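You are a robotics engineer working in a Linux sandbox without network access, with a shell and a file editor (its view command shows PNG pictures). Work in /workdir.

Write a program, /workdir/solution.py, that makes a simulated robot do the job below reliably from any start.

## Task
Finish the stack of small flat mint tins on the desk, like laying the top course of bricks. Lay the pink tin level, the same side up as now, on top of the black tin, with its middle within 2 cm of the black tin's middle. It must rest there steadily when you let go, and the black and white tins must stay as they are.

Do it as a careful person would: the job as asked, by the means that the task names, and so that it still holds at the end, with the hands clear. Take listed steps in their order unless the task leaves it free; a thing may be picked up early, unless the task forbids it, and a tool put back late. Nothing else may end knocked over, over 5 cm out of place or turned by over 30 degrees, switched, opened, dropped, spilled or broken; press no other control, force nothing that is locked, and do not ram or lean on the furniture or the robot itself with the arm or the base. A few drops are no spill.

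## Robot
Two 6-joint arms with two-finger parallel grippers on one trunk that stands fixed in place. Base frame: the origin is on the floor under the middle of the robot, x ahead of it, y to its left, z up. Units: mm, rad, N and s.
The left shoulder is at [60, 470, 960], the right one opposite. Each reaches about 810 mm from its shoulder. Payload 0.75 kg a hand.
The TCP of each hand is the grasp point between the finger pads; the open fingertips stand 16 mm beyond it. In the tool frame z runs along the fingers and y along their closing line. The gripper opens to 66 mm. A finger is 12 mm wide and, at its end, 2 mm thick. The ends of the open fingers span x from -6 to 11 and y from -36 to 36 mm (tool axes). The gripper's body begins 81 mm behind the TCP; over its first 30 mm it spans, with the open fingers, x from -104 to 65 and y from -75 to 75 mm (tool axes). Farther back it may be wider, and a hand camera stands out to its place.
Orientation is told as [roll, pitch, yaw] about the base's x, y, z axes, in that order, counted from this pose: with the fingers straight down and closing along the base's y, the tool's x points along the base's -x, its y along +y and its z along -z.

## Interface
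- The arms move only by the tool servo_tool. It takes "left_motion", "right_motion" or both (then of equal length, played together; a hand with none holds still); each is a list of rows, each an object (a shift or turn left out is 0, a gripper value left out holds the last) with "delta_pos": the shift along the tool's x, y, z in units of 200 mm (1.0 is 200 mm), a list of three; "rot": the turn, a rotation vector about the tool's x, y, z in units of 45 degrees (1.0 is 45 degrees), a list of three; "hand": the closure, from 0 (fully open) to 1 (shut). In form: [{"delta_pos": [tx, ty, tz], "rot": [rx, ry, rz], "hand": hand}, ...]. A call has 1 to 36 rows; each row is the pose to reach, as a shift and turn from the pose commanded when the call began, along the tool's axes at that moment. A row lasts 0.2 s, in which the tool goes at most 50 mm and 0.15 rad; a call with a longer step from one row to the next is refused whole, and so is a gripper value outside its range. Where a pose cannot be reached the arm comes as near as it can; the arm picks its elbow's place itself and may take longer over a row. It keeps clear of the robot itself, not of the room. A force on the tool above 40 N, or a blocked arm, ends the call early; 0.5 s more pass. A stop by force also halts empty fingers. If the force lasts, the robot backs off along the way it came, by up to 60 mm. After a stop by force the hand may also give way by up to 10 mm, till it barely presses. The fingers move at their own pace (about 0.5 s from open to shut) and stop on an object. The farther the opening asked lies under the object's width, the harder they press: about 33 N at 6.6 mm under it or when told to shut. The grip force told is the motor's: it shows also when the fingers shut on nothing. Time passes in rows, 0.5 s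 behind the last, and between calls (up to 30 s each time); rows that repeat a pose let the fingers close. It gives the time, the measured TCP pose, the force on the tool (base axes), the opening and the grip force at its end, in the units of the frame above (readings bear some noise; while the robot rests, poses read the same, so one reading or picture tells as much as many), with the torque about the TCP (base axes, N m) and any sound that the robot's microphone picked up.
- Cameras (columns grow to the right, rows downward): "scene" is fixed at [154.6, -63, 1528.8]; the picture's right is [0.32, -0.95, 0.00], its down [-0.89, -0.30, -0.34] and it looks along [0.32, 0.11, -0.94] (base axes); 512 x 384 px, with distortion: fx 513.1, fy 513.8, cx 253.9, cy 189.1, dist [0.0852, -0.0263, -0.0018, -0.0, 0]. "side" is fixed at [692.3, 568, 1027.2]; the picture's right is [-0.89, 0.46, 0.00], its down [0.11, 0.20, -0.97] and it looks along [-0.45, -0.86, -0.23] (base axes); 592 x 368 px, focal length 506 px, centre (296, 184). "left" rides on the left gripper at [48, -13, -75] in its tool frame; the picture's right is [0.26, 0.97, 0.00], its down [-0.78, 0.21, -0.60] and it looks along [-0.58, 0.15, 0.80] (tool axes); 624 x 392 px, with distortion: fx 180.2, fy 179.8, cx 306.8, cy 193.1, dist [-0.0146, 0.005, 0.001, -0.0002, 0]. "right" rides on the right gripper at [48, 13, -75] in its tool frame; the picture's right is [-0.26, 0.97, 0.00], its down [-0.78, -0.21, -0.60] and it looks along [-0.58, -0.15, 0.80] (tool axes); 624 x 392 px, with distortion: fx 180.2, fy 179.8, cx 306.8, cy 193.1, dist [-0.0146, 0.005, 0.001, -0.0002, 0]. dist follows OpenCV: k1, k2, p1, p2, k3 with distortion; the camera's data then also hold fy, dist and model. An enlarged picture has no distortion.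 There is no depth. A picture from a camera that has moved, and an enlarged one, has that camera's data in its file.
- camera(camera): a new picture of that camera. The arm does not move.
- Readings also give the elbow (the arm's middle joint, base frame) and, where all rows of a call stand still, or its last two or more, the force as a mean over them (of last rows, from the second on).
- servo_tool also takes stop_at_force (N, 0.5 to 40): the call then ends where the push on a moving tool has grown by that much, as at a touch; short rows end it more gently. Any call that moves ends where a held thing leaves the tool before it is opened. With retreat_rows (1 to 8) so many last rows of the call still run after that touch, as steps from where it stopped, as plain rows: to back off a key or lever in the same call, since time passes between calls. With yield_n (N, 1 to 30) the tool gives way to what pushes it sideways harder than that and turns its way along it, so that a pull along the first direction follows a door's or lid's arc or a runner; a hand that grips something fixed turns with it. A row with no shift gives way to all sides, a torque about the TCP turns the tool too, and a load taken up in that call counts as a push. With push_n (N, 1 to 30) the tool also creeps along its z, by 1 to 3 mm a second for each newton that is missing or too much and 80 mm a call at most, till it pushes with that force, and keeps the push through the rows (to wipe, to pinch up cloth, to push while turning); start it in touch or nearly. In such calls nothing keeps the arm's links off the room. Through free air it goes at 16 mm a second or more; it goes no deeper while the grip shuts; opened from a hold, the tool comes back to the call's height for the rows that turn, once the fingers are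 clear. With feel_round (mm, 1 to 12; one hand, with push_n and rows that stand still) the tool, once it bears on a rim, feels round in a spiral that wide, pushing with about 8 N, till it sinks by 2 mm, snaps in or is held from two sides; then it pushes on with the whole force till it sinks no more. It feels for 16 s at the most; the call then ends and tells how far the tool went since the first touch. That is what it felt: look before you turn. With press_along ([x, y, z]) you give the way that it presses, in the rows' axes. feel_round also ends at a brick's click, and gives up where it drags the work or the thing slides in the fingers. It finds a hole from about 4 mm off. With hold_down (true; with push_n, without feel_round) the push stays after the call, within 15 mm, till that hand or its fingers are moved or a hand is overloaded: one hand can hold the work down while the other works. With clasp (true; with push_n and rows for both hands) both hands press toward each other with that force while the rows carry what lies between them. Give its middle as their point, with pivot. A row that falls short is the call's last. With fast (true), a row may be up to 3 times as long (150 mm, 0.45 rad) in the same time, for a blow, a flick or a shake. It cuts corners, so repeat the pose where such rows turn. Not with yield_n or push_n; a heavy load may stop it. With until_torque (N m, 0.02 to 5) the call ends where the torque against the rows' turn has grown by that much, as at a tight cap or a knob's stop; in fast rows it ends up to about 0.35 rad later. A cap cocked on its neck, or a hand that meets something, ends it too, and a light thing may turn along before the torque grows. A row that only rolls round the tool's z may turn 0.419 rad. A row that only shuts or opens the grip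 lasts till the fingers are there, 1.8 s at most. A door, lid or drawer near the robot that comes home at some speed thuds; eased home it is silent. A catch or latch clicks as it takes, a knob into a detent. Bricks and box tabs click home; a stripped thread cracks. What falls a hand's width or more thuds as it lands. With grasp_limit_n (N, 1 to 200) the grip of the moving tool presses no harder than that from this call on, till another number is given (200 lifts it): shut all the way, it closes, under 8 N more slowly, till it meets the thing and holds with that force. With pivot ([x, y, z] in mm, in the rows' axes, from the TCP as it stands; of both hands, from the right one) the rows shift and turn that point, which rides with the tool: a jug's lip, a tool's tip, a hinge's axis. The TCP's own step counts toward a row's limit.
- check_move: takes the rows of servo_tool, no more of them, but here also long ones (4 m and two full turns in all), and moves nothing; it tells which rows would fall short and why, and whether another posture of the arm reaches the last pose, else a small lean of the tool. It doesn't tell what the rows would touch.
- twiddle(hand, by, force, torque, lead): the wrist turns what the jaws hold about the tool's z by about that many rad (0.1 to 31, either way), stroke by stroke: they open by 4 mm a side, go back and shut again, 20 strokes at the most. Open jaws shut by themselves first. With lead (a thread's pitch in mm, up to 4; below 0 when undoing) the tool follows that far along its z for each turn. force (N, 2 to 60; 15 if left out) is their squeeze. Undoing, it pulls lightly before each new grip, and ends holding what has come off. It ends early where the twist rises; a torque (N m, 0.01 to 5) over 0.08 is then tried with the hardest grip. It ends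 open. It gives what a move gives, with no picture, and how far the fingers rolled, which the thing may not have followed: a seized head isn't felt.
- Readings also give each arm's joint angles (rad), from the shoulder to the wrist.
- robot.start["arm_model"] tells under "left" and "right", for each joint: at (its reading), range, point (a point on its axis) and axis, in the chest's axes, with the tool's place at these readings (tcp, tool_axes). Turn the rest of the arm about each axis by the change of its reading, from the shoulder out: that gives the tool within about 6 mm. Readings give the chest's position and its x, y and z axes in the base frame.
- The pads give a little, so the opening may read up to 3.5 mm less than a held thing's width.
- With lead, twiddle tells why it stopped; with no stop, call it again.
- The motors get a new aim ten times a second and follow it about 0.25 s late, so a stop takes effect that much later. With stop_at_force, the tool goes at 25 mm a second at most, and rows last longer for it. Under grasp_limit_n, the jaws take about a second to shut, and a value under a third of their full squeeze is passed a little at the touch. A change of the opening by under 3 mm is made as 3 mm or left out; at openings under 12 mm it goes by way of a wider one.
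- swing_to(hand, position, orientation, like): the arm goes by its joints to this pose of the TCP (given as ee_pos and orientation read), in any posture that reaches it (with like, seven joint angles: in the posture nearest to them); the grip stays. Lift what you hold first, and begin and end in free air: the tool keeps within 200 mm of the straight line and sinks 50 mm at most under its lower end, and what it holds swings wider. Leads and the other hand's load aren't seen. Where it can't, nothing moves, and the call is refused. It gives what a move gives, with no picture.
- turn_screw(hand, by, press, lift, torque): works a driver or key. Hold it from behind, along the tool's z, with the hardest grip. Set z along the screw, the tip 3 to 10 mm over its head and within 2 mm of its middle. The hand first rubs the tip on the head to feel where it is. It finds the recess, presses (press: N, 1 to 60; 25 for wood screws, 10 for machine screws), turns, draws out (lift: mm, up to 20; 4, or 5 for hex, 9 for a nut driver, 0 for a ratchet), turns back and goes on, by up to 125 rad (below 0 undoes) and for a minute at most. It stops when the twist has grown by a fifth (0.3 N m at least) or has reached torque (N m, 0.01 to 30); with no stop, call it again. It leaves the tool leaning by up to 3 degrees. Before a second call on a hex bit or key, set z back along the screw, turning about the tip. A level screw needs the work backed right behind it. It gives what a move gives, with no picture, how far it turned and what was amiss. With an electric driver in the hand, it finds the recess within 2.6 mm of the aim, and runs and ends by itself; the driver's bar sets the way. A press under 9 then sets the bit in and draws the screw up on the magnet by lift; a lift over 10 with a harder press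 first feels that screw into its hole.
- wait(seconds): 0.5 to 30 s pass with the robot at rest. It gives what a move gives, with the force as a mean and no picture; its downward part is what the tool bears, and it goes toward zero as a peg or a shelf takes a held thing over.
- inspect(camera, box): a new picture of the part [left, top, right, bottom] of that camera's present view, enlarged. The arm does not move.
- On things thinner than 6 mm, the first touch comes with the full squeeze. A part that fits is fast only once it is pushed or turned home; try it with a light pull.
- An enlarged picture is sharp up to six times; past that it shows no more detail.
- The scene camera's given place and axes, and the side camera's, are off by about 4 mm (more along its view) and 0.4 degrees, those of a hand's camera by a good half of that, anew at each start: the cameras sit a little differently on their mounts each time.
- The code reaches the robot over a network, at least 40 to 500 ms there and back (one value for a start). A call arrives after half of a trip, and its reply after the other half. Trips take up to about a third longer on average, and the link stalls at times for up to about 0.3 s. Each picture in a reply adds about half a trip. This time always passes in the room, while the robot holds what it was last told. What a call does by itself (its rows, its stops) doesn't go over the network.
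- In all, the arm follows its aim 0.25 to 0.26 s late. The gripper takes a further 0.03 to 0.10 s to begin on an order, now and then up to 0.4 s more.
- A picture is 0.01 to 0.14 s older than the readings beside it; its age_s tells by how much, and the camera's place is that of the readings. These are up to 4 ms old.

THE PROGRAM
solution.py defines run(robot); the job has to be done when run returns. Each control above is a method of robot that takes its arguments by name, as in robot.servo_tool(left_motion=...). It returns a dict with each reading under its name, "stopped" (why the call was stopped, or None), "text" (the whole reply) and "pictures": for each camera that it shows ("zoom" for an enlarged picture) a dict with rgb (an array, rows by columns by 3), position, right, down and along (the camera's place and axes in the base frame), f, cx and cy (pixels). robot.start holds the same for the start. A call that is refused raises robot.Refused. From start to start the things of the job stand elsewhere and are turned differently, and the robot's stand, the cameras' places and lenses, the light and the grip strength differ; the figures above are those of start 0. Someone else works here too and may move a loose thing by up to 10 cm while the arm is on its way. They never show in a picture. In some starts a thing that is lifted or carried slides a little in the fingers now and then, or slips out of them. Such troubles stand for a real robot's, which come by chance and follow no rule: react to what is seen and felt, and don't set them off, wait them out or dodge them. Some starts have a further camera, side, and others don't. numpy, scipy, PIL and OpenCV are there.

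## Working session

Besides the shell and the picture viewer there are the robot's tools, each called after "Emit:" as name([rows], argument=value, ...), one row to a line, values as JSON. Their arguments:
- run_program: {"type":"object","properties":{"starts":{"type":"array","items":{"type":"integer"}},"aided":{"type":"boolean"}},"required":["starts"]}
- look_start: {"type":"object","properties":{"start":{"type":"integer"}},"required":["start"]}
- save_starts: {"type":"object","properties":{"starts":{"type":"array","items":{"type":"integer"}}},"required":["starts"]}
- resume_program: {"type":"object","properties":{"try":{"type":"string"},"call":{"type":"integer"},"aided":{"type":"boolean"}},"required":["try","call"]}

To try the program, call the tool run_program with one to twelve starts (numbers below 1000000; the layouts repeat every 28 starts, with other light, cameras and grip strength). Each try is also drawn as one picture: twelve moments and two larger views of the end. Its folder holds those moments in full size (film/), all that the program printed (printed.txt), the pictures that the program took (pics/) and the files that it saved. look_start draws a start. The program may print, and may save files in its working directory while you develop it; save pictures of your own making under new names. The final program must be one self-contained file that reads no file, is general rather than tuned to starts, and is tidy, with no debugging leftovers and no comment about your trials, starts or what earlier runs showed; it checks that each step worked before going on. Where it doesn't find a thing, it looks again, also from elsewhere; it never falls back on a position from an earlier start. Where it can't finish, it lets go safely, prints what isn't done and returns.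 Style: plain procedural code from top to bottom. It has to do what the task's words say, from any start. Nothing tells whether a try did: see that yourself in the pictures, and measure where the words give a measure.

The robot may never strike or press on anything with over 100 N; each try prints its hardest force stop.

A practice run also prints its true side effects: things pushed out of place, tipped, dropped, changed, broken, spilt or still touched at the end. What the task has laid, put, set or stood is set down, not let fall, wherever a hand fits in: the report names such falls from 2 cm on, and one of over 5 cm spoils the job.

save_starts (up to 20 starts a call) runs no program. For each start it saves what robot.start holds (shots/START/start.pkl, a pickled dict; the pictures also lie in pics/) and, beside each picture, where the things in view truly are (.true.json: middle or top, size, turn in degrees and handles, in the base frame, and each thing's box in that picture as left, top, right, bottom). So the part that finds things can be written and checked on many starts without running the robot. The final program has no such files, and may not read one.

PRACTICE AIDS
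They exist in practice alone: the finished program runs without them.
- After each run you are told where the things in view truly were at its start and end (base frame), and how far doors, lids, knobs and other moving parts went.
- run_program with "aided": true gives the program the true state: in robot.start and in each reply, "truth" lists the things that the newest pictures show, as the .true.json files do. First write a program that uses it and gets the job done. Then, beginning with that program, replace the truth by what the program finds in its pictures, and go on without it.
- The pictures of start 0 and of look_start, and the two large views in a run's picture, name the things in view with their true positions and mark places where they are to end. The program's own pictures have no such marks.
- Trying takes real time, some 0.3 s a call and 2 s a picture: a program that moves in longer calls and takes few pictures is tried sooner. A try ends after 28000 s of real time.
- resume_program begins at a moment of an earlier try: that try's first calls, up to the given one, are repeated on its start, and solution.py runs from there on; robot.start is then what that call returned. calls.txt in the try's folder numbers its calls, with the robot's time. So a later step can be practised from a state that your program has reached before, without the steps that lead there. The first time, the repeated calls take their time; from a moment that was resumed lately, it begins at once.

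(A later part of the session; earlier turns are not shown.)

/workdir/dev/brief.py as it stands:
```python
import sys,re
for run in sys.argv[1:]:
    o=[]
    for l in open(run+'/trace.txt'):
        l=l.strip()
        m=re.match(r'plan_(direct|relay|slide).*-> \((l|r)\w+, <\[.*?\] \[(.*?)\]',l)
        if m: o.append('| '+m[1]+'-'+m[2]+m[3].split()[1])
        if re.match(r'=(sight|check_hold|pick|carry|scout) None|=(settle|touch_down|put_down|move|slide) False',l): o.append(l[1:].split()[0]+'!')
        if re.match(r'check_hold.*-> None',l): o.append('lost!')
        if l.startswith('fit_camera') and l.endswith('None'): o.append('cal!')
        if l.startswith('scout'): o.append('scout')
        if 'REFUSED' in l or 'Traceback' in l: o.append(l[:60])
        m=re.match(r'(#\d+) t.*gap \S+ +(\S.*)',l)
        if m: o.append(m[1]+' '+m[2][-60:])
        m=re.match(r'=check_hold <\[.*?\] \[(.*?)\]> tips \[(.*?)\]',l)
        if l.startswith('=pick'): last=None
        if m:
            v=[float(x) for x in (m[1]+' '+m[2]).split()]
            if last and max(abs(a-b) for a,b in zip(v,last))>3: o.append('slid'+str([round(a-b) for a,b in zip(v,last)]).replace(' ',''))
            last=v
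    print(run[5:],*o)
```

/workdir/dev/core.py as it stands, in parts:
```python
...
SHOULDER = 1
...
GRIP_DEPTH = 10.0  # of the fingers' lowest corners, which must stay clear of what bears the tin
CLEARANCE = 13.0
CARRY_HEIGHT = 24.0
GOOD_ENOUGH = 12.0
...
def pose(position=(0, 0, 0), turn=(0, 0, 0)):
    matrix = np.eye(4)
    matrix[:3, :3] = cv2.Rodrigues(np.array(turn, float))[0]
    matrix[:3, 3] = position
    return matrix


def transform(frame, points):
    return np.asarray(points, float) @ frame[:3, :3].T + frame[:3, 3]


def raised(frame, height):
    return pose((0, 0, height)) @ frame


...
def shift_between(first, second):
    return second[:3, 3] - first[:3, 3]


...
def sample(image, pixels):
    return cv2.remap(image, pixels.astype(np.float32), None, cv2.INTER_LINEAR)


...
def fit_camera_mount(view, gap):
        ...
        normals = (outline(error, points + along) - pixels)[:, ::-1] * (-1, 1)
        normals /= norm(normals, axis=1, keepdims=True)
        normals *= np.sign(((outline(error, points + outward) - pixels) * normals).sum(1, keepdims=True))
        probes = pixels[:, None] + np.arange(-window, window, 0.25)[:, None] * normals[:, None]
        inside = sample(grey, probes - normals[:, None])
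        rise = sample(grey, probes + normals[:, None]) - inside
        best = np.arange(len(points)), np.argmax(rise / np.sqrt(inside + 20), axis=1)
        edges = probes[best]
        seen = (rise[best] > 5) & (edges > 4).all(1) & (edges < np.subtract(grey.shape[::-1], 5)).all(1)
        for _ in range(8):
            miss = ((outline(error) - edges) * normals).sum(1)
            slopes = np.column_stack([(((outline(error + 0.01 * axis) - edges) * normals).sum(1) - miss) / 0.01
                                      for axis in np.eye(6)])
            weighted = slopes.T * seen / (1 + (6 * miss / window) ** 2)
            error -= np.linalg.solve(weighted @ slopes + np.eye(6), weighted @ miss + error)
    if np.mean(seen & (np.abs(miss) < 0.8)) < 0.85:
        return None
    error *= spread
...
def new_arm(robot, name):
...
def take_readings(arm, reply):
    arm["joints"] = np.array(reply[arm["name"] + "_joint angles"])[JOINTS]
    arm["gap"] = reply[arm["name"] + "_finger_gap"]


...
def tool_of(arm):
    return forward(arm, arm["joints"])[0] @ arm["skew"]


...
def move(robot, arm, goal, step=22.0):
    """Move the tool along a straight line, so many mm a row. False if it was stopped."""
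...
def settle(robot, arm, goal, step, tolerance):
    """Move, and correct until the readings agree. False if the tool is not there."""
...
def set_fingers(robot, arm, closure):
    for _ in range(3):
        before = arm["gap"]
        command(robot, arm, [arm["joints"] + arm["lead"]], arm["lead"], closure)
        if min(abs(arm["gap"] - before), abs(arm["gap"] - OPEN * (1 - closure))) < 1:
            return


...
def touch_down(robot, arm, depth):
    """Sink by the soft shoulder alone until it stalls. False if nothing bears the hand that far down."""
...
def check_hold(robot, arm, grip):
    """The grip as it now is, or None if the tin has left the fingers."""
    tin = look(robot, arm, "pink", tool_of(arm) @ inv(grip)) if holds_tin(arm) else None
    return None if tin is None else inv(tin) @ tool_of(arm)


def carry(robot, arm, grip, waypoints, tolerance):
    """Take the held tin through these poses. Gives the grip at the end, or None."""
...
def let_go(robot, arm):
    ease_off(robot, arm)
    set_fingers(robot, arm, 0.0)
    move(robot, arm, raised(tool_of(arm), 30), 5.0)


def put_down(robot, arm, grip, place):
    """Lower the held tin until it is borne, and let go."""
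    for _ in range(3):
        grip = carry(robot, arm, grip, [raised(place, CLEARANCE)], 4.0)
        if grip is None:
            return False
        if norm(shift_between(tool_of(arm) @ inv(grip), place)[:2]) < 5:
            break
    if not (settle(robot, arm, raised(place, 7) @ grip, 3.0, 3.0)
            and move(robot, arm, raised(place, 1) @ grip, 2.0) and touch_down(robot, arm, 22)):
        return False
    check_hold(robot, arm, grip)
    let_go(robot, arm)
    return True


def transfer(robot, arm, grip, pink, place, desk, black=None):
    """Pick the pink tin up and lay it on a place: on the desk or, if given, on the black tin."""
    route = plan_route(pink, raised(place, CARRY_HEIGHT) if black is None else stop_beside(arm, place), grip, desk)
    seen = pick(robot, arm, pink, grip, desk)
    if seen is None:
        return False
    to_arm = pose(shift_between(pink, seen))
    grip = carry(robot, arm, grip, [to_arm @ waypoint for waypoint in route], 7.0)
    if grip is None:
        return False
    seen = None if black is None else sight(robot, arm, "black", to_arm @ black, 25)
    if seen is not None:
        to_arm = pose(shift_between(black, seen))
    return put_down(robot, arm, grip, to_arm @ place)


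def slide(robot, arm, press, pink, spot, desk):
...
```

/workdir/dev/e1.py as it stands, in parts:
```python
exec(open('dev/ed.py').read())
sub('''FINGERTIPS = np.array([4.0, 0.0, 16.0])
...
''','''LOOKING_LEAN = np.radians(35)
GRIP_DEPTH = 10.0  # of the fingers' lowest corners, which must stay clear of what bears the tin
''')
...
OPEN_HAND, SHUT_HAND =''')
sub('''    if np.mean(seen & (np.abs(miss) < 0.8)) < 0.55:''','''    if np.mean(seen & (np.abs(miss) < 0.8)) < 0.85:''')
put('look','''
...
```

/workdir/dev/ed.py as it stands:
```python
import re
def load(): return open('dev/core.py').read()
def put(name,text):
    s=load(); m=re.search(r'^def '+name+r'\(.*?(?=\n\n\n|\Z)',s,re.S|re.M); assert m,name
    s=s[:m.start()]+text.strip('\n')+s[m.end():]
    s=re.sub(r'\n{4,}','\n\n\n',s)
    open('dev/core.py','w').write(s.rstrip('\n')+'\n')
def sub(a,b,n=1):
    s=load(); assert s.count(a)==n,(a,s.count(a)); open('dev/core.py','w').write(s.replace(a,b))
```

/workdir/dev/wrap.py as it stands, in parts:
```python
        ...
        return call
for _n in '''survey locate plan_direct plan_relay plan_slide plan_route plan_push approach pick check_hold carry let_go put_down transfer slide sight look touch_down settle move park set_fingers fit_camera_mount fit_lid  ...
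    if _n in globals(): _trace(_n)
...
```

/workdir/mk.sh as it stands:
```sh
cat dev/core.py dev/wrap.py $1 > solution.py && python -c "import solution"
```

```bash
cd /workdir && cat > dev/e2.py <<'E'
exec(open('dev/ed.py').read())
sub('''        seen = (rise[best] > 5) & (edges > 4).all(1) & (edges < np.subtract(grey.shape[::-1], 5)).all(1)
''','''        in_picture = (pixels > 8).all(1) & (pixels < np.subtract(grey.shape[::-1], 9)).all(1)
        seen = in_picture & (rise[best] > 5)
''')
sub('''    if np.mean(seen & (np.abs(miss) < 0.8)) < 0.85:''','''    if np.mean((seen & (np.abs(miss) < 0.8))[in_picture]) < 0.85:''')
sub('''    return cv2.remap(image, pixels.astype(np.float32), None, cv2.INTER_LINEAR)''','''    return cv2.remap(image, pixels.astype(np.float32), None, cv2.INTER_LINEAR)''')
put('put_down','''
def put_down(robot, arm, grip, place):
    """Lower the held tin until it is borne. False if it does not come to rest at its place."""
    for tolerance in (4, 6, 9):
        grip = carry(robot, arm, grip, [raised(place, CLEARANCE)], 4.0)
        if grip is None:
            return False
        if norm(shift_between(tool_of(arm) @ inv(grip), place)[:2]) > tolerance:
            continue
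        if not (settle(robot, arm, raised(place, 7) @ grip, 3.0, 3.0)
                and move(robot, arm, raised(place, 1) @ grip, 2.0) and touch_down(robot, arm, 22)):
            return False
        grip = check_hold(robot, arm, grip)
        if grip is not None and norm(shift_between(tool_of(arm) @ inv(grip), place)) < GOOD_ENOUGH:
            let_go(robot, arm)
            return True
    return False
''')
E
python dev/e2.py && sed -i 's/inspect_stack scout rescue/calibrate scout rescue/' dev/wrap.py && sh mk.sh && echo ok
```

```text
ok
```

Emit:
run_program(starts=[7,1,4,9,13,18], aided=true)

```text
start 7: the program ran to its end; ended at 123 s after 76 calls; force stops 0; side effects: none; picture: runs/010_start7/film.png
truly, at the start (base frame, mm): mint tin middle [546.0, 137.0, 732.0], turned 180.0 degrees; mint tin middle [530.0, -90.0, 746.0], turned 180.0 degrees; mint tin middle [530.0, -90.0, 732.0], turned 180.0 degrees; portable speaker volume dial middle [690.0, -19.0, 796.0], turned to 0.0 degrees (shut 0.0, open 180.0); computer mouse middle [730.0, 250.0, 746.0], turned -160.0 degrees; mouse mat middle [740.0, 220.0, 726.0], turned -176.0 degrees; portable speaker middle [730.0, -15.0, 754.0], turned -175.0 degrees
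truly, at the end (base frame, mm): mint tin middle [529.0, -92.0, 760.0], turned -180.0 degrees; mint tin middle [530.0, -89.0, 746.0], turned -180.0 degrees; hair clip jaw middle [451.0, 610.0, 732.0], turned to -0.0 degrees (shut 0.0, open 30.0); hair clip middle [450.0, 610.0, 728.0], turned -150.0 degrees; drinking bottle middle [540.0, 650.0, 806.0], turned 180.0 degrees; cup lid middle [460.0, 770.0, 894.0], turned 180.0 degrees
truly, parts that move: portable speaker volume dial turns from 0 (shut) to 180 (open) degrees: 0 at the start, 0 to 0 on the way, 0 at the end; hair clip jaw turns from 0 (shut) to 30 (open) degrees: -0 at the start, -0 to -0 on the way, -0 at the end; portable speaker power button slides from 0 (shut) to 2 (open) mm: -0 at the start, -0 to -0 on the way, -0 at the end; laptop lid turns from 0 (shut) to 115 (open) degrees: -0 at the start, -0 to -0 on the way, -0 at the end
Done: the pink tin lies on the black tin.

start 1: the program ran to its end; ended at 122 s after 65 calls; force stops 0; side effects: none; picture: runs/010_start1/film.png
truly, at the start (base frame, mm): mint tin middle [545.0, -66.0, 732.0], turned 180.0 degrees; mint tin middle [480.0, -90.0, 746.0], turned 180.0 degrees; mint tin middle [480.0, -90.0, 732.0], turned 180.0 degrees; portable speaker volume dial middle [640.0, -19.0, 796.0], turned to 0.0 degrees (shut 0.0, open 180.0); portable speaker middle [680.0, -15.0, 754.0], turned -175.0 degrees; portable speaker power button middle [740.0, -10.0, 786.0], slid to -0.0 (shut 0.0, open 2.0); computer mouse middle [680.0, 250.0, 746.0], turned -160.0 degrees; mouse mat middle [690.0, 220.0, 726.0], turned -176.0 degrees
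truly, at the end (base frame, mm): mint tin middle [482.0, -91.0, 760.0], turned -179.0 degrees; mint tin middle [480.0, -90.0, 746.0], turned 180.0 degrees; bottle cap middle [490.0, 650.0, 876.0], turned 180.0 degrees; hair clip jaw middle [401.0, 610.0, 732.0], turned to -0.0 degrees (shut 0.0, open 30.0); hair clip middle [400.0, 610.0, 728.0], turned -150.0 degrees; drinking bottle middle [490.0, 650.0, 806.0], turned 180.0 degrees; cup lid middle [410.0, 770.0, 894.0], turned 180.0 degrees; takeaway cup middle [410.0, 770.0, 805.0], turned 180.0 degrees
truly, parts that move: portable speaker volume dial turns from 0 (shut) to 180 (open) degrees: 0 at the start, 0 to 0 on the way, 0 at the end; portable speaker power button slides from 0 (shut) to 2 (open) mm: -0 at the start, -0 to -0 on the way, -0 at the end; hair clip jaw turns from 0 (shut) to 30 (open) degrees: -0 at the start, -0 to -0 on the way, -0 at the end
Done: the pink tin lies on the black tin.

start 4: the program ran to its end; ended at 141 s after 82 calls; force stops 0; side effects: none; picture: runs/010_start4/film.png
truly, at the start (base frame, mm): mint tin middle [485.0, 129.0, 732.0], turned 180.0 degrees; mint tin middle [480.0, -90.0, 746.0], turned 180.0 degrees; mint tin middle [480.0, -90.0, 732.0], turned 180.0 degrees; computer mouse middle [680.0, 250.0, 746.0], turned -160.0 degrees; portable speaker volume dial middle [640.0, -19.0, 796.0], turned to 0.0 degrees (shut 0.0, open 180.0); mouse mat middle [690.0, 220.0, 726.0], turned -176.0 degrees; portable speaker middle [680.0, -15.0, 754.0], turned -175.0 degrees; portable speaker power button middle [740.0, -10.0, 786.0], slid to -0.0 (shut 0.0, open 2.0); laptop lid middle [736.0, 510.0, 859.0], turned to -0.0 degrees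 (shut 0.0, open 115.0); laptop middle [737.0, 510.0, 848.0], turned -90.0 degrees; laptop stand middle [729.0, 510.0, 789.0], turned -90.0 degrees; bottle cap middle [490.0, 650.0, 876.0], turned 180.0 degrees
truly, at the end (base frame, mm): mint tin middle [481.0, -87.0, 760.0], turned 179.0 degrees; mint tin middle [480.0, -88.0, 746.0], turned 179.0 degrees; bottle cap middle [490.0, 650.0, 876.0], turned 180.0 degrees; hair clip jaw middle [401.0, 610.0, 732.0], turned to -0.0 degrees (shut 0.0, open 30.0); hair clip middle [400.0, 610.0, 728.0], turned -150.0 degrees; drinking bottle middle [490.0, 650.0, 806.0], turned 180.0 degrees; takeaway cup middle [410.0, 770.0, 805.0], turned 180.0 degrees; mint tin middle [480.0, -90.0, 732.0], turned 180.0 degrees
truly, parts that move: portable speaker volume dial turns from 0 (shut) to 180 (open) degrees: 0 at the start, 0 to 0 on the way, 0 at the end; portable speaker power button slides from 0 (shut) to 2 (open) mm: -0 at the start, -0 to -0 on the way, -0 at the end; laptop lid turns from 0 (shut) to 115 (open) degrees: -0 at the start, -0 to -0 on the way, -0 at the end; hair clip jaw turns from 0 (shut) to 30 (open) degrees: -0 at the start, -0 to -0 on the way, -0 at the end
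Done: the pink tin lies on the black tin.

start 9: the program ran to its end; ended at 171 s after 95 calls; force stops 0; side effects: none; picture: runs/010_start9/film.png
truly, at the start (base frame, mm): mint tin middle [500.0, 193.0, 732.0], turned -180.0 degrees; mint tin middle [480.0, -90.0, 746.0], turned -180.0 degrees; mint tin middle [480.0, -90.0, 732.0], turned -180.0 degrees; portable speaker volume dial middle [640.0, -18.0, 796.0], turned to 0.0 degrees (shut 0.0, open 180.0); computer mouse middle [680.0, 250.0, 746.0], turned -160.0 degrees; mouse mat middle [690.0, 220.0, 726.0], turned -176.0 degrees; portable speaker middle [680.0, -15.0, 754.0], turned -175.0 degrees; bottle cap middle [490.0, 650.0, 876.0], turned 180.0 degrees; hair clip jaw middle [401.0, 610.0, 732.0], turned to -0.0 degrees (shut 0.0, open 30.0); hair clip middle [400.0, 610.0, 728.0], turned -150.0 degrees; laptop lid middle [736.0, 510.0, 859.0], turned to -0.0 degrees (shut 0.0, open 115.0); drinking bottle middle [490.0, 650.0, 806.0], turned 180.0 degrees; laptop middle [737.0, 510.0, 848.0], turned -90.0 degrees; portable speaker power button middle [740.0, -10.0, 786.0], slid to -0.0 (shut 0.0, open 2.0); laptop stand middle [729.0, 510.0, 789.0], turned -90.0 degrees
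truly, at the end (base frame, mm): mint tin middle [482.0, -85.0, 760.0], turned 180.0 degrees; mint tin middle [479.0, -87.0, 746.0], turned 179.0 degrees; bottle cap middle [490.0, 650.0, 876.0], turned 180.0 degrees; hair clip jaw middle [401.0, 610.0, 732.0], turned to -0.0 degrees (shut 0.0, open 30.0); hair clip middle [400.0, 610.0, 728.0], turned -150.0 degrees; drinking bottle middle [490.0, 650.0, 806.0], turned 180.0 degrees; cup lid middle [410.0, 770.0, 894.0], turned 180.0 degrees; takeaway cup middle [410.0, 770.0, 805.0], turned 180.0 degrees; mint tin middle [480.0, -90.0, 732.0], turned 180.0 degrees
truly, parts that move: portable speaker volume dial turns from 0 (shut) to 180 (open) degrees: 0 at the start, 0 to 0 on the way, 0 at the end; hair clip jaw turns from 0 (shut) to 30 (open) degrees: -0 at the start, -0 to -0 on the way, -0 at the end; laptop lid turns from 0 (shut) to 115 (open) degrees: -0 at the start, -0 to -0 on the way, -0 at the end; portable speaker power button slides from 0 (shut) to 2 (open) mm: -0 at the start, -0 to -0 on the way, -0 at the end
Done: the pink tin lies on the black tin.

start 13: the program ran to its end; ended at 153 s after 92 calls; force stops 0; side effects: none; picture: runs/010_start13/film.png
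truly, at the start (base frame, mm): mint tin middle [509.0, 199.0, 732.0], turned -180.0 degrees; mint tin middle [530.0, -90.0, 746.0], turned -180.0 degrees; mint tin middle [530.0, -90.0, 732.0], turned -180.0 degrees; portable speaker volume dial middle [690.0, -18.0, 796.0], turned to 0.0 degrees (shut 0.0, open 180.0); computer mouse middle [730.0, 250.0, 746.0], turned -160.0 degrees; mouse mat middle [740.0, 220.0, 726.0], turned -176.0 degrees; portable speaker middle [730.0, -15.0, 754.0], turned -175.0 degrees; bottle cap middle [540.0, 650.0, 876.0], turned 180.0 degrees; hair clip jaw middle [451.0, 610.0, 732.0], turned to -0.0 degrees (shut 0.0, open 30.0); hair clip middle [450.0, 610.0, 728.0], turned -150.0 degrees; portable speaker power button middle [790.0, -10.0, 786.0], slid to -0.0 (shut 0.0, open 2.0); drinking bottle middle [540.0, 650.0, 806.0], turned 180.0 degrees; laptop lid middle [786.0, 510.0, 859.0], turned to -0.0 degrees (shut 0.0, open 115.0); laptop middle [787.0, 510.0, 848.0], turned -90.0 degrees; laptop stand middle [779.0, 510.0, 789.0], turned -90.0 degrees
truly, at the end (base frame, mm): mint tin middle [531.0, -88.0, 760.0], turned -179.0 degrees; mint tin middle [531.0, -88.0, 746.0], turned -179.0 degrees; bottle cap middle [540.0, 650.0, 876.0], turned 180.0 degrees; hair clip jaw middle [451.0, 610.0, 732.0], turned to -0.0 degrees (shut 0.0, open 30.0); hair clip middle [450.0, 610.0, 728.0], turned -150.0 degrees; drinking bottle middle [540.0, 650.0, 806.0], turned 180.0 degrees; cup lid middle [460.0, 770.0, 894.0], turned 180.0 degrees
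truly, parts that move: portable speaker volume dial turns from 0 (shut) to 180 (open) degrees: 0 at the start, 0 to 0 on the way, 0 at the end; hair clip jaw turns from 0 (shut) to 30 (open) degrees: -0 at the start, -0 to -0 on the way, -0 at the end; portable speaker power button slides from 0 (shut) to 2 (open) mm: -0 at the start, -0 to -0 on the way, -0 at the end; laptop lid turns from 0 (shut) to 115 (open) degrees: -0 at the start, -0 to -0 on the way, -0 at the end
Done: the pink tin lies on the black tin.

start 18: the program ran to its end; ended at 199 s after 91 calls; force stops 0; side effects: none; picture: runs/010_start18/film.png
truly, at the start (base frame, mm): mint tin middle [422.0, 169.0, 732.0], turned 180.0 degrees; mint tin middle [480.0, -90.0, 746.0], turned 180.0 degrees; mint tin middle [480.0, -90.0, 732.0], turned 180.0 degrees; portable speaker volume dial middle [640.0, -19.0, 796.0], turned to 0.0 degrees (shut 0.0, open 180.0); portable speaker middle [680.0, -15.0, 754.0], turned -175.0 degrees; computer mouse middle [680.0, 250.0, 746.0], turned -160.0 degrees; portable speaker power button middle [740.0, -10.0, 786.0], slid to -0.0 (shut 0.0, open 2.0); mouse mat middle [690.0, 220.0, 726.0], turned -176.0 degrees; bottle cap middle [490.0, 650.0, 876.0], turned 180.0 degrees; laptop lid middle [736.0, 510.0, 859.0], turned to -0.0 degrees (shut 0.0, open 115.0)
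truly, at the end (base frame, mm): mint tin middle [481.0, -87.0, 760.0], turned 180.0 degrees; mint tin middle [479.0, -90.0, 746.0], turned 180.0 degrees; bottle cap middle [490.0, 650.0, 876.0], turned 180.0 degrees; hair clip jaw middle [401.0, 610.0, 732.0], turned to -0.0 degrees (shut 0.0, open 30.0); hair clip middle [400.0, 610.0, 728.0], turned -150.0 degrees; drinking bottle middle [490.0, 650.0, 806.0], turned 180.0 degrees; cup lid middle [410.0, 770.0, 894.0], turned 180.0 degrees; takeaway cup middle [410.0, 770.0, 805.0], turned 180.0 degrees; mint tin middle [480.0, -90.0, 732.0], turned 180.0 degrees
truly, parts that move: portable speaker volume dial turns from 0 (shut) to 180 (open) degrees: 0 at the start, 0 to 0 on the way, 0 at the end; portable speaker power button slides from 0 (shut) to 2 (open) mm: -0 at the start, -0 to -0 on the way, -0 at the end; laptop lid turns from 0 (shut) to 115 (open) degrees: -0 at the start, -0 to -0 on the way, -0 at the end; hair clip jaw turns from 0 (shut) to 30 (open) degrees: -0 at the start, -0 to -0 on the way, -0 at the end
Done: the pink tin lies on the black tin.
```

```bash
cd /workdir && python dev/brief.py runs/010_*; grep -h fit_camera runs/010_*/trace.txt | cut -c1-110; cat > dev/td.py <<'E'
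import sys,pickle,re,numpy as np
sys.path.insert(0,'dev'); import core as C
np.set_printoptions(precision=1,suppress=True,linewidth=200)
class R: pass
for run in sys.argv[1:]:
    L=pickle.load(open(run+'/log.pkl','rb')); r=R(); r.start=L[0][2]
    T=open(run+'/trace.txt').read(); T=T[T.rindex(' put_down '):]; T=T[:T.index('=put_down')]
    h=T.split()[1]; arm=C.new_arm(r,h); print(run,h,T.split('\n')[0][-45:]); last=None
    for l in T.split('\n'):
        m=re.match(r' *#(\d+) (\w+)',l)
        if re.match(r' *(touch_down|let_go)',l): print('  ',l.split()[0])
        if not m: continue
        n=int(m[1]); rep=L[n][2]
        if m[2]=='inspect': print('   ',n,[(t['centre'],t['yaw']) for t in rep.get('truth',[]) if t['name']=='mint tin'][:2]); continue
        C.take_readings(arm,rep); tool=C.tool_of(arm); q=arm['joints']
        print('   ',n,tool[:3,3],'dq',None if last is None else ((q-last)*1000).round().astype(int),rep[h+'_force']); last=q
E
python dev/td.py runs/010_start9 runs/010_start4 runs/010_start13
```

```text
010_start1 | slide-r15.8 | direct-r35. slid[1,4,0,0,0,5]
010_start13 | relay-l20. sight! pick! | relay-l20. | direct-r35.
010_start18 | relay-l20. sight! pick! | relay-l20. slid[-1,1,0,0,0,5] | direct-r20. slid[2,-1,1,0,0,6]
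010_start4 | relay-l20. cal! | direct-r25.
010_start7 | relay-l20. | direct-r35.
010_start9 | relay-l20. sight! pick! | relay-l20. | direct-r25. slid[0,-3,0,0,0,0]
      fit_camera_mount {} 66.00 -> <[ 50.4  17.2 -75.7] [-36.7   0.2 104.8]>
        fit_camera_mount {} 65.90 -> <[ 51.7 -12.3 -76.4] [-36.5  -0.1  75.1]>
        fit_camera_mount {} 65.90 -> <[ 47.5  12.8 -74.5] [-36.6   0.  104.9]>
        fit_camera_mount {} 66.00 -> <[ 47.1 -12.3 -72.6] [-36.7  -0.   75.3]>
        fit_camera_mount {} 66.00 -> <[ 47.1  13.4 -74.1] [-36.6   0.1 104.8]>
        fit_camera_mount {} 65.90 -> None
        fit_camera_mount {} 65.90 -> <[ 47.5 -13.2 -71.8] [-36.9   0.   75.3]>
        fit_camera_mount {} 65.90 -> <[ 45.5  11.7 -74. ] [-36.6   0.1 105. ]>
        fit_camera_mount {} 65.90 -> <[ 46.6 -11.1 -74.3] [-36.8   0.2  75.2]>
        fit_camera_mount {} 65.90 -> <[ 48.   13.6 -74.1] [-36.8  -0.  104.8]>
        fit_camera_mount {} 65.90 -> <[ 48.2 -12.6 -74. ] [-36.8  -0.1  75.2]>
        fit_camera_mount {} 65.90 -> <[ 51.8  12.9 -75.2] [-36.6  -0.1 105. ]>
runs/010_start9 right 3]> <[476.4 -91.8 758.7] [  0.    0.  179.9]>
    76 [ 476.4 -100.9  777.8] dq None [18.8, 13.8, -7.1]
    77 [([480.0, -91.0, 772.0], 180.0), ([480.0, -90.0, 746.0], -180.0)]
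    78 [ 477.9 -102.2  774.3] dq [  3   5   0 -21 -11  21] [-11.3, -9.8, 3.8]
    79 [478.6 -97.7 768.9] dq [ 11  18 -18 -18  -8  18] [-16.6, -12.6, 5.7]
   touch_down
    80 [479.1 -97.1 768.9] dq [ 1  0  0 -1 -4  1] [-1.3, -1.8, 6.5]
    81 [477.9 -96.9 767.4] dq [ 0  3  0  5  2 -3] [-15.1, -11.3, 7.6]
    82 [477.7 -96.7 766.9] dq [ 0  2 -2  2  2  3] [-15.3, -11.0, 8.9]
    83 [477.2 -96.5 766. ] dq [ 0  2  0  3  0 -3] [-12.1, -9.6, 12.3]
    84 [477.8 -96.1 766.3] dq [ 0  0 -1  0 -2  2] [2.2, 1.4, 11.8]
    85 [([482.0, -86.0, 760.0], 179.0), ([479.0, -87.0, 746.0], 179.0)]
   let_go
    86 [477.7 -95.9 766.4] dq [ 0  0  0  2  0 -6] [9.1, 6.3, 1.9]
    87 [478.5 -97.3 765.8] dq [  0   1  -2 -12   2   0] [-0.8, -0.8, 0.9]
    88 [473.9 -99.  787.8] dq [  0 -45   5  -7  57  23] [2.7, 1.4, -9.4]
runs/010_start4 right  <[476.1 -86.6 761.7] [   0.     0.  -179.6]>
    64 [475.4 -93.6 781. ] dq None [18.2, 14.1, -7.7]
    65 [([479.0, -88.0, 772.0], 180.0), ([480.0, -90.0, 746.0], 180.0)]
    66 [477.5 -96.5 778.3] dq [ -6   0  12   7 -19 -12] [4.1, 3.6, 5.3]
    67 [477.  -95.4 770.9] dq [  2  16  -3   5 -11  -3] [-15.6, -12.5, 6.7]
   touch_down
    68 [477.1 -95.  770. ] dq [ 0  2  0  4 -3  0] [-8.9, -7.5, 6.9]
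    69 [478.  -93.2 770.5] dq [ 0  3 -6  7  0 -4] [-17.3, -12.3, 7.6]
    70 [478.  -93.2 770.5] dq [ 0  0  0  0  0 -2] [-5.1, -3.4, 8.8]
    71 [478.1 -93.3 769.5] dq [ 0  2  0  0 -2  2] [-14.6, -11.6, 10.9]
    72 [([482.0, -88.0, 760.0], 179.0), ([480.0, -89.0, 746.0], 179.0)]
   let_go
    73 [476.9 -92.6 768.6] dq [ 2  2 -1  0  2 -3] [10.4, 6.1, 1.6]
    74 [477.  -92.9 768.5] dq [ 0  0  0 -2  0  0] [7.5, 5.1, 0.5]
    75 [474.5 -94.9 791.8] dq [  0 -47   0 -26  57  36] [3.0, 2.1, -9.3]
runs/010_start13 right  <[532.8 -90.5 772.9] [   0.     0.  -179.6]>
    69 [531.  -99.8 789.6] dq None [23.6, 12.5, -8.8]
    70 [ 534.  -101.   794.2] dq [ -2  -4 -12 -16   9  13] [2.0, 1.2, -9.6]
    71 [([531.0, -90.0, 778.0], -179.0), ([530.0, -90.0, 746.0], -180.0)]
    72 [ 533.9 -100.4  788.7] dq [  5   2  14  -1 -29   5] [6.9, 3.2, 2.5]
    73 [535.5 -99.2 786.1] dq [  0  10  -9   5  -4 -19] [-6.3, -4.4, 4.5]
   touch_down
    74 [535.6 -99.1 785.1] dq [ 0  2  0  2 -2 -2] [-11.7, -7.3, 5.5]
    75 [534.8 -99.3 782.2] dq [ 0  5  0  1  0 -4] [-14.9, -7.7, 5.0]
    76 [ 534.1 -100.4  778.8] dq [ 0  5  0 -5  0  6] [-18.5, -11.5, 5.1]
    77 [ 533.4 -100.7  776.4] dq [ 0  4  0  0  0 -4] [-4.6, -2.7, 5.0]
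    78 [ 533.1 -100.   775.6] dq [ 0  3 -1  7  0 -2] [-16.9, -9.4, 7.3]
    79 [534.  -99.3 776.3] dq [ 0  2 -6  0  2  2] [-20.3, -10.9, 7.3]
    80 [533.7 -99.2 775.3] dq [0 2 0 2 0 0] [-4.1, -2.6, 9.9]
    81 [533.9 -98.4 774.8] dq [ 0  2  0  7 -3 -7] [-15.0, -7.7, 11.6]
    82 [([531.0, -88.0, 760.0], -179.0), ([531.0, -88.0, 746.0], -179.0)]
   let_go
    83 [534.1 -98.3 775.1] dq [ 0  0 -1  0  0  0] [8.8, 3.9, 0.8]
    84 [534.2 -98.9 774.6] dq [ 0  0  0 -5  0  4] [9.2, 4.2, 0.4]
    85 [ 528.7 -102.2  793.4] dq [  0 -42   8 -35  52  57] [11.2, 6.1, -8.8]
```

```bash
cd /workdir && for r in 010_start1 006_start1 010_start18; do echo $r; grep -E "=check_hold|=pick|gap (4|5)[0-9]" runs/$r/trace.txt | sed -E 's/ +/ /g; s/\[ /[/g; s/ F \[.*\] gap/ gap/; s/rows [0-9]+ at//' | cut -c1-125 | grep -vE "^ #(.*)$^" | awk '/check_hold|pick/{print prev; print} {prev=$0}' | grep -v '^$' | head -26; done
```

```text
010_start1
 #41 t80.8 r  [562.8, -76.3, 749.0] [-0.2 37.2 -91.6] gap 48.8/30.1 
 =pick <[561. -66.6 739.7] [0. 0. -179.]>
 #42 t83.1 r  [559.5, -79.6, 784.5] [-0.3 36.6 -91.8] gap 48.8/29.9 
 =check_hold <[-0.5 10.5 8.6] [-1.5 34.7 90.2]> tips [-0. -0.7 -3.2] tin <[559.3 -69.4 776. ] [-0.1 0.8 -180. ]>
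 #44 t86.9 r  [473.7, -22.6, 789.4] [-0.2 36.2 -91.7] gap 48.7/30.0 
 =check_hold <[-0.3 11.5 12.7] [-0.7 38.2 90.5]> tips [-0. -0.4 1.7] tin <[473.7 -12.3 776.3] [3.8 0.3 -179.8]>
 #47 t90.8 r  [480.3, -100.4, 796.5] [-1.4 39.2 -92.5] gap 48.7/30.2 
 =check_hold <[-0.1 11.6 12.5] [0.1 38.9 90.9]> tips [0. -0.4 1.7] tin <[479.8 -89.2 783.4] [0.4 -1. -179.8]>
 #54 t102.8 r  [483.9, -103.6, 779.6] [0. 39.4 -91.9] gap 48.7/29.8 
 =check_hold <[-0.1 11.4 12.6] [0.7 38.1 90.9]> tips [-0.1 -0.4 1.6] tin <[483.6 -92.5 766.9] [-0.6 -0.3 -179.8]>
006_start1
 #28 t54.0 r  [555.2, -144.9, 751.1] [-1.1 22.8 -92.5] gap 49.0/30.1 
 =pick <[556.2 -137.8 746.2] [0. 0. 179.9]>
 #29 t56.2 r  [555.7, -146.7, 792.6] [-0.8 22.9 -92.8] gap 48.7/29.4 
 =check_hold <[-1.2 8. 5.9] [-0.7 22.3 89.1]> tips [-1.2 -1.8 -7.4] tin <[553.7 -138.8 786. ] [2.5 0.5 -179.6]>
 #34 t65.0 r  [478.5, -16.9, 789.9] [-2.6 25. -93.9] gap 48.7/30.1 
 =check_hold <[-1. 8. 5.8] [0.5 21.6 89.9]> tips [-1.2 -1.7 -7.6] tin <[477.3 -9.3 783.8] [-0.4 -2.1 179.6]>
 #38 t70.2 r  [480.2, -99.7, 794.8] [1. 23.5 -91.7] gap 48.7/29.5 
 =check_hold <[-1.2 8.1 5.9] [0.2 22.6 89.3]> tips [-1.3 -1.7 -7.3] tin <[479.1 -90.9 789.9] [0.9 0.4 -179.4]>
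 #44 t77.9 r  [480.4, -99.1, 779.3] [0.1 24.2 -92.8] gap 48.7/29.5 
 =check_hold <[-1. 8.1 5.7] [0.9 23. 89.9]> tips [-1.3 -1.8 -7.4] tin <[479. -91.4 773.2] [0.7 -1.2 179.5]>
010_start18
 =pick None
 #28 t65.6 l  [474.9, 200.7, 744.6] [1.6 19.3 86.5] gap 49.0/23.0 
 =pick <[474.8 193.8 738.6] [0. 0. 179.2]>
 #29 t68.1 l  [473.9, 202.3, 767.7] [2. 19.2 86.4] gap 49.0/22.8 
 =check_hold <[-0.3 -7.8 6.2] [1.7 19.3 -89.4]> tips [0.1 -0.1 -8. ] tin <[474.1 194.1 761.9] [0.5 1.5 178.9]>
 #31 t75.2 l  [392.5, -34.3, 766.0] [3.3 18. 88. ] gap 49.0/22.9 
 =check_hold <[-0.2 -7.9 11.4] [1. 20.4 -89.7]> tips [0. 0. -2.7] tin <[392. -41.9 754.2] [-1.8 -0.4 -179.9]>
 #34 t80.3 l  [389.0, -37.7, 762.7] [2.7 20.1 87.2] gap 49.0/22.9 
 =check_hold <[-0.2 -7.8 11.3] [0.9 20.2 -89.7]> tips [0.1 0.1 -2.8] tin <[388.3 -46. 751.5] [0.4 -0.1 179.6]>
 #43 t98.2 l  [391.9, -40.5, 752.0] [2.3 20.2 87.5] gap 49.0/23.2 
 =check_hold <[-0.4 -7.9 11.2] [1.7 20.7 -89.5]> tips [0.1 0.1 -2.9] tin <[391.7 -48.4 740.5] [-0. 1. 180.]>
 #65 t147.4 r  [389.7, -52.1, 743.9] [1.7 21.6 -86.5] gap 49.0/22.9 
 =pick <[390.1 -44.5 737.6] [0. 0. 179.9]>
 #66 t149.8 r  [390.4, -53.3, 768.2] [1.3 21.4 -86.5] gap 49.0/23.5 
 =check_hold <[-0.2 7.8 7.4] [-0.5 21.5 89.9]> tips [-0.1 -0.4 -6.6] tin <[390.2 -45.9 760.5] [1.7 0.4 179.8]>
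 #68 t153.2 r  [391.3, -17.2, 769.9] [1. 23. -86.4] gap 49.0/23.2 
 =check_hold <[-0.2 7.7 7.4] [-0.4 21.5 89.9]> tips [-0.1 -0.4 -6.6] tin <[391.3 -9.3 762.4] [0.1 0. -180. ]>
 #70 t157.4 r  [467.2, -16.3, 784.9] [0.8 23.1 -86.7] gap 49.0/22.8 
 =check_hold <[-0.3 7.7 7.4] [-1.1 21.5 89.6]> tips [-0.1 -0.5 -6.6] tin <[467.8 -8.6 778.4] [-0. 0.5 179.8]>
 #73 t162.3 r  [474.6, -93.6, 783.1] [1.7 21.3 -86.8] gap 49.0/23.1 
 =check_hold <[-0.1 7.4 13.7] [0.5 20.9 90.2]> tips [-0.2 -0.6 -0.4] tin <[474.7 -85.8 770.2] [-1.1 -1.6 179.9]>
 #80 t176.1 r  [478.0, -91.7, 778.6] [3.4 20.2 -86.4] gap 49.0/22.8 
 =check_hold <[0. 6.9 13.5] [0.7 19.3 90.3]> tips [-0.1 -0.7 -0.7] tin <[478. -84.8 764.9] [-1.6 -0.3 179.5]>
```

```bash
cd /workdir && cat > dev/e3.py <<'E'
exec(open('dev/ed.py').read())
sub('GRIP_DEPTH = 10.0','GRIP_DEPTH = 11.0')
sub('CLEARANCE = 13.0','CLEARANCE = 17.0')
sub('''settle(robot, arm, raised(place, 7) @ grip, 3.0, 3.0)
                and move(robot, arm, raised(place, 1) @ grip, 2.0) and touch_down(robot, arm, 22)''','''settle(robot, arm, raised(place, 9) @ grip, 3.0, 3.0)
                and move(robot, arm, raised(place, 4) @ grip, 2.0) and touch_down(robot, arm, 22)''')
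sub('''    if seen is not None:
        to_arm = pose(shift_between(black, seen))
''','''    if seen is not None:
        to_arm = pose(shift_between(black, seen))
        if shift_between(to_arm @ place, tool_of(arm) @ inv(grip))[2] < CLEARANCE - 2:
            grip = carry(robot, arm, grip, [to_arm @ route[-1]], 4.0)
''')
E
python dev/e3.py && cat > dev/x_drop.py <<'E'

_pd = put_down; _once = []
def put_down(robot, arm, grip, place):
    if not _once and place[2, 3] > 752:
        _once.append(1)
        x = [t['centre'] for t in robot.start['truth'] if t['name'] == 'mint tin'][0]
        dx, dy, yaw = _CASES[int(round(abs(robot.start['left_ee_pos'][0]) * 10)) % len(_CASES)]
        away = np.sign(transform(inv(place), arm["pivots"][SHOULDER]))
        print('dev drop', dx, dy, yaw)
        carry(robot, arm, grip, [place @ pose((dx * -away[0], dy * -away[1], CLEARANCE), (0, 0, np.radians(yaw)))], 3.0)
        set_fingers(robot, arm, 0.0)
        return False
    return _pd(robot, arm, grip, place)
E
python - <<'E'
import pickle,glob,json
for s in range(40):
    st=pickle.load(open(f'/workdir/shots/{s}/start.pkl','rb'))
    tr=json.load(open(glob.glob(f'/workdir/shots/{s}/**/*scene*.true.json',recursive=True)[0]))
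    tr=tr if isinstance(tr,list) else tr.get('things',tr)
    t=[x['centre'][:2] for x in tr if x['name']=='mint tin']
    print(s,[int(v) for v in t[0]],int(t[1][0]),int(round(st['left_ee_pos'][0]*10))%4,end=' | ')
E
```

```text
0 [454, 42] 480 1 | 1 [545, -66] 480 0 | 2 [431, 94] 530 2 | 3 [480, 97] 480 2 | 4 [485, 129] 480 0 | 5 [602, 166] 530 0 | 6 [441, -20] 530 1 | 7 [546, 137] 530 1 | 8 [536, 39] 530 3 | 9 [500, 193] 480 2 | 10 [405, 39] 480 0 | 11 [589, 141] 530 1 | 12 [541, 29] 480 3 | 13 [509, 199] 530 1 | 14 [477, 34] 530 3 | 15 [537, 143] 530 1 | 16 [398, 138] 480 0 | 17 [550, 112] 530 0 | 18 [422, 169] 480 3 | 19 [472, 108] 530 1 | 20 [507, 188] 480 1 | 21 [517, 208] 530 3 | 22 [410, 113] 530 3 | 23 [499, 10] 480 0 | 24 [547, 131] 530 2 | 25 [517, 107] 530 3 | 26 [534, 82] 530 0 | 27 [534, 152] 480 3 | 28 [454, 42] 480 3 | 29 [545, -66] 480 2 | 30 [431, 94] 530 3 | 31 [480, 97] 480 0 | 32 [485, 129] 480 0 | 33 [602, 166] 530 1 | 34 [441, -20] 530 0 | 35 [546, 137] 530 2 | 36 [536, 39] 530 3 | 37 [500, 193] 480 2 | 38 [405, 39] 480 2 | 39 [589, 141] 530 2 | 
```

```bash
cd /workdir && echo "_CASES = [(5, 52, 0), (5, 25, 0), (3, 40, 0), (34, 15, 25)]" >> dev/x_drop.py && sh mk.sh dev/x_drop.py && echo ok
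```

```text
ok
```

Emit:
run_program(starts=[23,0,38,12], aided=true)

```text
start 23: the program ran to its end; ended at 268 s after 146 calls; force stops 0; side effects: none; picture: runs/011_start23/film.png
truly, at the start (base frame, mm): mint tin middle [499.0, 10.0, 732.0], turned 180.0 degrees; mint tin middle [480.0, -90.0, 746.0], turned 180.0 degrees; mint tin middle [480.0, -90.0, 732.0], turned 180.0 degrees; portable speaker volume dial middle [640.0, -19.0, 796.0], turned to 0.0 degrees (shut 0.0, open 180.0); portable speaker middle [680.0, -15.0, 754.0], turned -175.0 degrees; portable speaker power button middle [740.0, -10.0, 786.0], slid to -0.0 (shut 0.0, open 2.0); computer mouse middle [680.0, 250.0, 746.0], turned -160.0 degrees
truly, at the end (base frame, mm): mint tin middle [478.0, -94.0, 760.0], turned -179.0 degrees; mint tin middle [480.0, -92.0, 746.0], turned 179.0 degrees; bottle cap middle [490.0, 650.0, 876.0], turned 180.0 degrees; hair clip jaw middle [401.0, 610.0, 732.0], turned to -0.0 degrees (shut 0.0, open 30.0); hair clip middle [400.0, 610.0, 728.0], turned -150.0 degrees; drinking bottle middle [490.0, 650.0, 806.0], turned 180.0 degrees; cup lid middle [410.0, 770.0, 894.0], turned 180.0 degrees; takeaway cup middle [410.0, 770.0, 805.0], turned 180.0 degrees; mint tin middle [480.0, -90.0, 732.0], turned 180.0 degrees
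truly, parts that move: portable speaker volume dial turns from 0 (shut) to 180 (open) degrees: 0 at the start, 0 to 0 on the way, 0 at the end; portable speaker power button slides from 0 (shut) to 2 (open) mm: -0 at the start, -0 to -0 on the way, -0 at the end; hair clip jaw turns from 0 (shut) to 30 (open) degrees: -0 at the start, -0 to -0 on the way, -0 at the end; laptop lid turns from 0 (shut) to 115 (open) degrees: -0 at the start, -0 to -0 on the way, -0 at the end
dev drop 5 52 0
Done: the pink tin lies on the black tin.

start 0: the program ran to its end; ended at 110 s after 68 calls; force stops 0; side effects: none; picture: runs/011_start0/film.png
truly, at the start (base frame, mm): mint tin middle [454.0, 42.0, 732.0], turned 180.0 degrees; mint tin middle [480.0, -90.0, 746.0], turned 180.0 degrees; mint tin middle [480.0, -90.0, 732.0], turned 180.0 degrees; portable speaker volume dial middle [640.0, -19.0, 796.0], turned to 0.0 degrees (shut 0.0, open 180.0); computer mouse middle [680.0, 250.0, 746.0], turned -160.0 degrees; mouse mat middle [690.0, 220.0, 726.0], turned -176.0 degrees; portable speaker middle [680.0, -15.0, 754.0], turned -175.0 degrees; portable speaker power button middle [740.0, -10.0, 786.0], slid to -0.0 (shut 0.0, open 2.0)
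truly, at the end (base frame, mm): mint tin middle [482.0, -90.0, 760.0], turned 178.0 degrees; mint tin middle [481.0, -89.0, 746.0], turned 178.0 degrees; bottle cap middle [490.0, 650.0, 876.0], turned 180.0 degrees; hair clip jaw middle [401.0, 610.0, 732.0], turned to -0.0 degrees (shut 0.0, open 30.0); hair clip middle [400.0, 610.0, 728.0], turned -150.0 degrees; drinking bottle middle [490.0, 650.0, 806.0], turned 180.0 degrees; takeaway cup middle [410.0, 770.0, 805.0], turned 180.0 degrees
truly, parts that move: portable speaker volume dial turns from 0 (shut) to 180 (open) degrees: 0 at the start, 0 to 0 on the way, 0 at the end; portable speaker power button slides from 0 (shut) to 2 (open) mm: -0 at the start, -0 to -0 on the way, -0 at the end; hair clip jaw turns from 0 (shut) to 30 (open) degrees: -0 at the start, -0 to -0 on the way, -0 at the end
dev drop 5 25 0
Done: the pink tin lies on the black tin.

start 38: the program ran to its end; ended at 137 s after 73 calls; force stops 0; side effects: none; picture: runs/011_start38/film.png
truly, at the start (base frame, mm): mint tin middle [405.0, 39.0, 732.0], turned 180.0 degrees; mint tin middle [480.0, -90.0, 746.0], turned 180.0 degrees; mint tin middle [480.0, -90.0, 732.0], turned 180.0 degrees; portable speaker volume dial middle [640.0, -19.0, 796.0], turned to 0.0 degrees (shut 0.0, open 180.0); portable speaker middle [680.0, -15.0, 754.0], turned -175.0 degrees; computer mouse middle [680.0, 250.0, 746.0], turned -160.0 degrees; mouse mat middle [690.0, 220.0, 726.0], turned -176.0 degrees
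truly, at the end (base frame, mm): mint tin middle [478.0, -91.0, 760.0], turned -179.0 degrees; mint tin middle [480.0, -91.0, 746.0], turned -179.0 degrees; bottle cap middle [490.0, 650.0, 876.0], turned 180.0 degrees; hair clip jaw middle [401.0, 610.0, 732.0], turned to -0.0 degrees (shut 0.0, open 30.0); hair clip middle [400.0, 610.0, 728.0], turned -150.0 degrees; drinking bottle middle [490.0, 650.0, 806.0], turned 180.0 degrees; takeaway cup middle [410.0, 770.0, 805.0], turned 180.0 degrees
truly, parts that move: portable speaker volume dial turns from 0 (shut) to 180 (open) degrees: 0 at the start, 0 to 0 on the way, 0 at the end; hair clip jaw turns from 0 (shut) to 30 (open) degrees: -0 at the start, -0 to -0 on the way, -0 at the end; portable speaker power button slides from 0 (shut) to 2 (open) mm: -0 at the start, -0 to -0 on the way, -0 at the end
dev drop 3 40 0
Done: the pink tin lies on the black tin.

start 12: the program ran to its end; ended at 223 s after 128 calls; force stops 0; side effects: none; picture: runs/011_start12/film.png
truly, at the start (base frame, mm): mint tin middle [541.0, 29.0, 732.0], turned 180.0 degrees; mint tin middle [480.0, -90.0, 746.0], turned 180.0 degrees; mint tin middle [480.0, -90.0, 732.0], turned 180.0 degrees; portable speaker volume dial middle [640.0, -19.0, 796.0], turned to 0.0 degrees (shut 0.0, open 180.0); portable speaker middle [680.0, -15.0, 754.0], turned -175.0 degrees; portable speaker power button middle [740.0, -10.0, 786.0], slid to -0.0 (shut 0.0, open 2.0); computer mouse middle [680.0, 250.0, 746.0], turned -160.0 degrees; mouse mat middle [690.0, 220.0, 726.0], turned -176.0 degrees
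truly, at the end (base frame, mm): mint tin middle [478.0, -91.0, 760.0], turned -179.0 degrees; mint tin middle [480.0, -90.0, 746.0], turned -180.0 degrees; bottle cap middle [490.0, 650.0, 876.0], turned 180.0 degrees; hair clip jaw middle [401.0, 610.0, 732.0], turned to -0.0 degrees (shut 0.0, open 30.0); hair clip middle [400.0, 610.0, 728.0], turned -150.0 degrees; drinking bottle middle [490.0, 650.0, 806.0], turned 180.0 degrees; cup lid middle [410.0, 770.0, 894.0], turned 180.0 degrees; takeaway cup middle [410.0, 770.0, 805.0], turned 180.0 degrees
truly, parts that move: portable speaker volume dial turns from 0 (shut) to 180 (open) degrees: 0 at the start, 0 to 0 on the way, 0 at the end; portable speaker power button slides from 0 (shut) to 2 (open) mm: -0 at the start, -0 to -0 on the way, -0 at the end; hair clip jaw turns from 0 (shut) to 30 (open) degrees: -0 at the start, -0 to -0 on the way, -0 at the end
dev drop 34 15 25
Done: the pink tin lies on the black tin.
```

```bash
cd /workdir && python dev/brief.py runs/011_*; for r in runs/011_*; do echo $r; grep -E "^=survey|camera scene|#[0-9]+ camera" $r/trace.txt | sed -E 's/ +/ /g; s/\[ /[/g; s/\{.camera[^}]*\}//' | cut -c1-130; done
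```

```text
011_start0 | direct-r30. | direct-r25.
011_start12 | relay-l35. | direct-r20. | slide-r15.9 | direct-r35.
011_start23 | direct-r35. sight! pick! | slide-l22.1 | relay-l35. | direct-r20. | direct-r45.
011_start38 | direct-r25. | direct-r45.
runs/011_start0
 #3 camera  [([454.0, 42.0, 732.0], 180.0), ([480.0, -90.0, 746.0], 180.0)]
=survey (<[453.8 38.7 744.3] [0. 0. -179.9]>, <[480. -93.2 758.3] [0. 0. -179.9]>, {})
 #29 camera  [([494.0, -63.0, 760.0], 175.0), ([482.0, -89.0, 746.0], 178.0)]
=survey (<[494.1 -65.7 772.3] [0. 0. 175.3]>, <[480. -93.2 758.3] [0. 0. -179.9]>, {})
 #64 camera  [([482.0, -90.0, 760.0], 178.0), ([481.0, -89.0, 746.0], 178.0)]
=survey (<[482.3 -92.5 772.3] [0. 0. 178.4]>, <[480. -93.2 758.3] [0. 0. -179.9]>, {})
runs/011_start12
 #3 camera  [([541.0, 29.0, 732.0], 180.0), ([480.0, -90.0, 746.0], 180.0)]
=survey (<[537.6 29.7 733.3] [0. 0. -179.9]>, <[476.8 -89.4 747.3] [0. 0. -179.9]>, {})
 #43 camera  [([439.0, 6.0, 732.0], 180.0), ([480.0, -90.0, 746.0], 180.0)]
=survey (<[435.2 6.9 733.3] [0. 0. 179.7]>, <[476.8 -89.4 747.3] [0. 0. -179.9]>, {})
 #71 camera  [([535.0, -71.0, 732.0], 177.0), ([480.0, -90.0, 746.0], 180.0)]
=survey (<[531.3 -69.8 733.3] [0. 0. 177.4]>, <[476.6 -89.1 747.3] [0. 0. 180.]>, {})
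 #89 camera  [([560.0, -77.0, 732.0], 177.0), ([480.0, -90.0, 746.0], 180.0)]
=survey (<[556.3 -76.4 733.3] [0. 0. 177.3]>, <[476.5 -89.2 747.3] [0. 0. 180.]>, {})
 #124 camera  [([478.0, -91.0, 760.0], -179.0), ([480.0, -90.0, 746.0], -180.0)]
=survey (<[475.1 -90.4 761.3] [0. 0. -179.1]>, <[476.5 -89.2 747.3] [0. 0. 180.]>, {})
runs/011_start23
 #3 camera  [([499.0, 10.0, 732.0], 180.0), ([480.0, -90.0, 746.0], 180.0)]
=survey (<[499.1 2.1 737.7] [0. 0. 179.5]>, <[479.2 -97.5 751.7] [0. 0. 179.4]>, {})
 #15 camera  [([556.0, 47.0, 732.0], 179.0), ([480.0, -90.0, 746.0], 180.0)]
=survey (<[556.8 38.4 737.8] [0. 0. 178.1]>, <[479.2 -97.5 751.8] [0. 0. 179.4]>, {})
 #36 camera  [([553.0, 50.0, 732.0], 179.0), ([480.0, -90.0, 746.0], 180.0)]
=survey (<[553.3 42. 737.8] [0. 0. 178.2]>, <[479.2 -97.5 751.8] [0. 0. 179.4]>, {})
 #73 camera  [([407.0, 4.0, 732.0], -180.0), ([480.0, -90.0, 746.0], 180.0)]
=survey (<[406.6 -2.7 737.8] [0. 0. 179.7]>, <[479.3 -97.5 751.8] [0. 0. 179.4]>, {})
 #99 camera  [([486.0, -31.0, 747.0], 179.0), ([479.0, -92.0, 746.0], 179.0)]
=survey (<[486.1 -35.1 752.8] [27.7 -0. 178.7]>, <[478.5 -99.3 753.1] [0. 0. 178.8]>, {})
 #142 camera  [([478.0, -94.0, 760.0], -179.0), ([480.0, -92.0, 746.0], 179.0)]
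=survey (<[476.8 -101.1 767.1] [0. 0. -179.6]>, <[478.5 -99.3 753.1] [0. 0. 178.8]>, {})
runs/011_start38
 #3 camera  [([405.0, 39.0, 732.0], 180.0), ([480.0, -90.0, 746.0], 180.0)]
=survey (<[409.3 40.6 734.3] [0. 0. 180.]>, <[484.3 -88.5 748.3] [0. 0. 179.9]>, {})
 #30 camera  [([495.0, -28.0, 747.0], 178.0), ([480.0, -91.0, 746.0], -180.0)]
=survey (<[499.1 -23.5 748.7] [26.8 -0.3 177.6]>, <[484.1 -89.3 749.2] [0. 0. -179.6]>, {})
 #69 camera  [([478.0, -91.0, 760.0], -179.0), ([480.0, -91.0, 746.0], -179.0)]
=survey (<[482.4 -89. 763.2] [0. 0. -179.]>, <[484.1 -89.3 749.2] [0. 0. -179.6]>, {})
```

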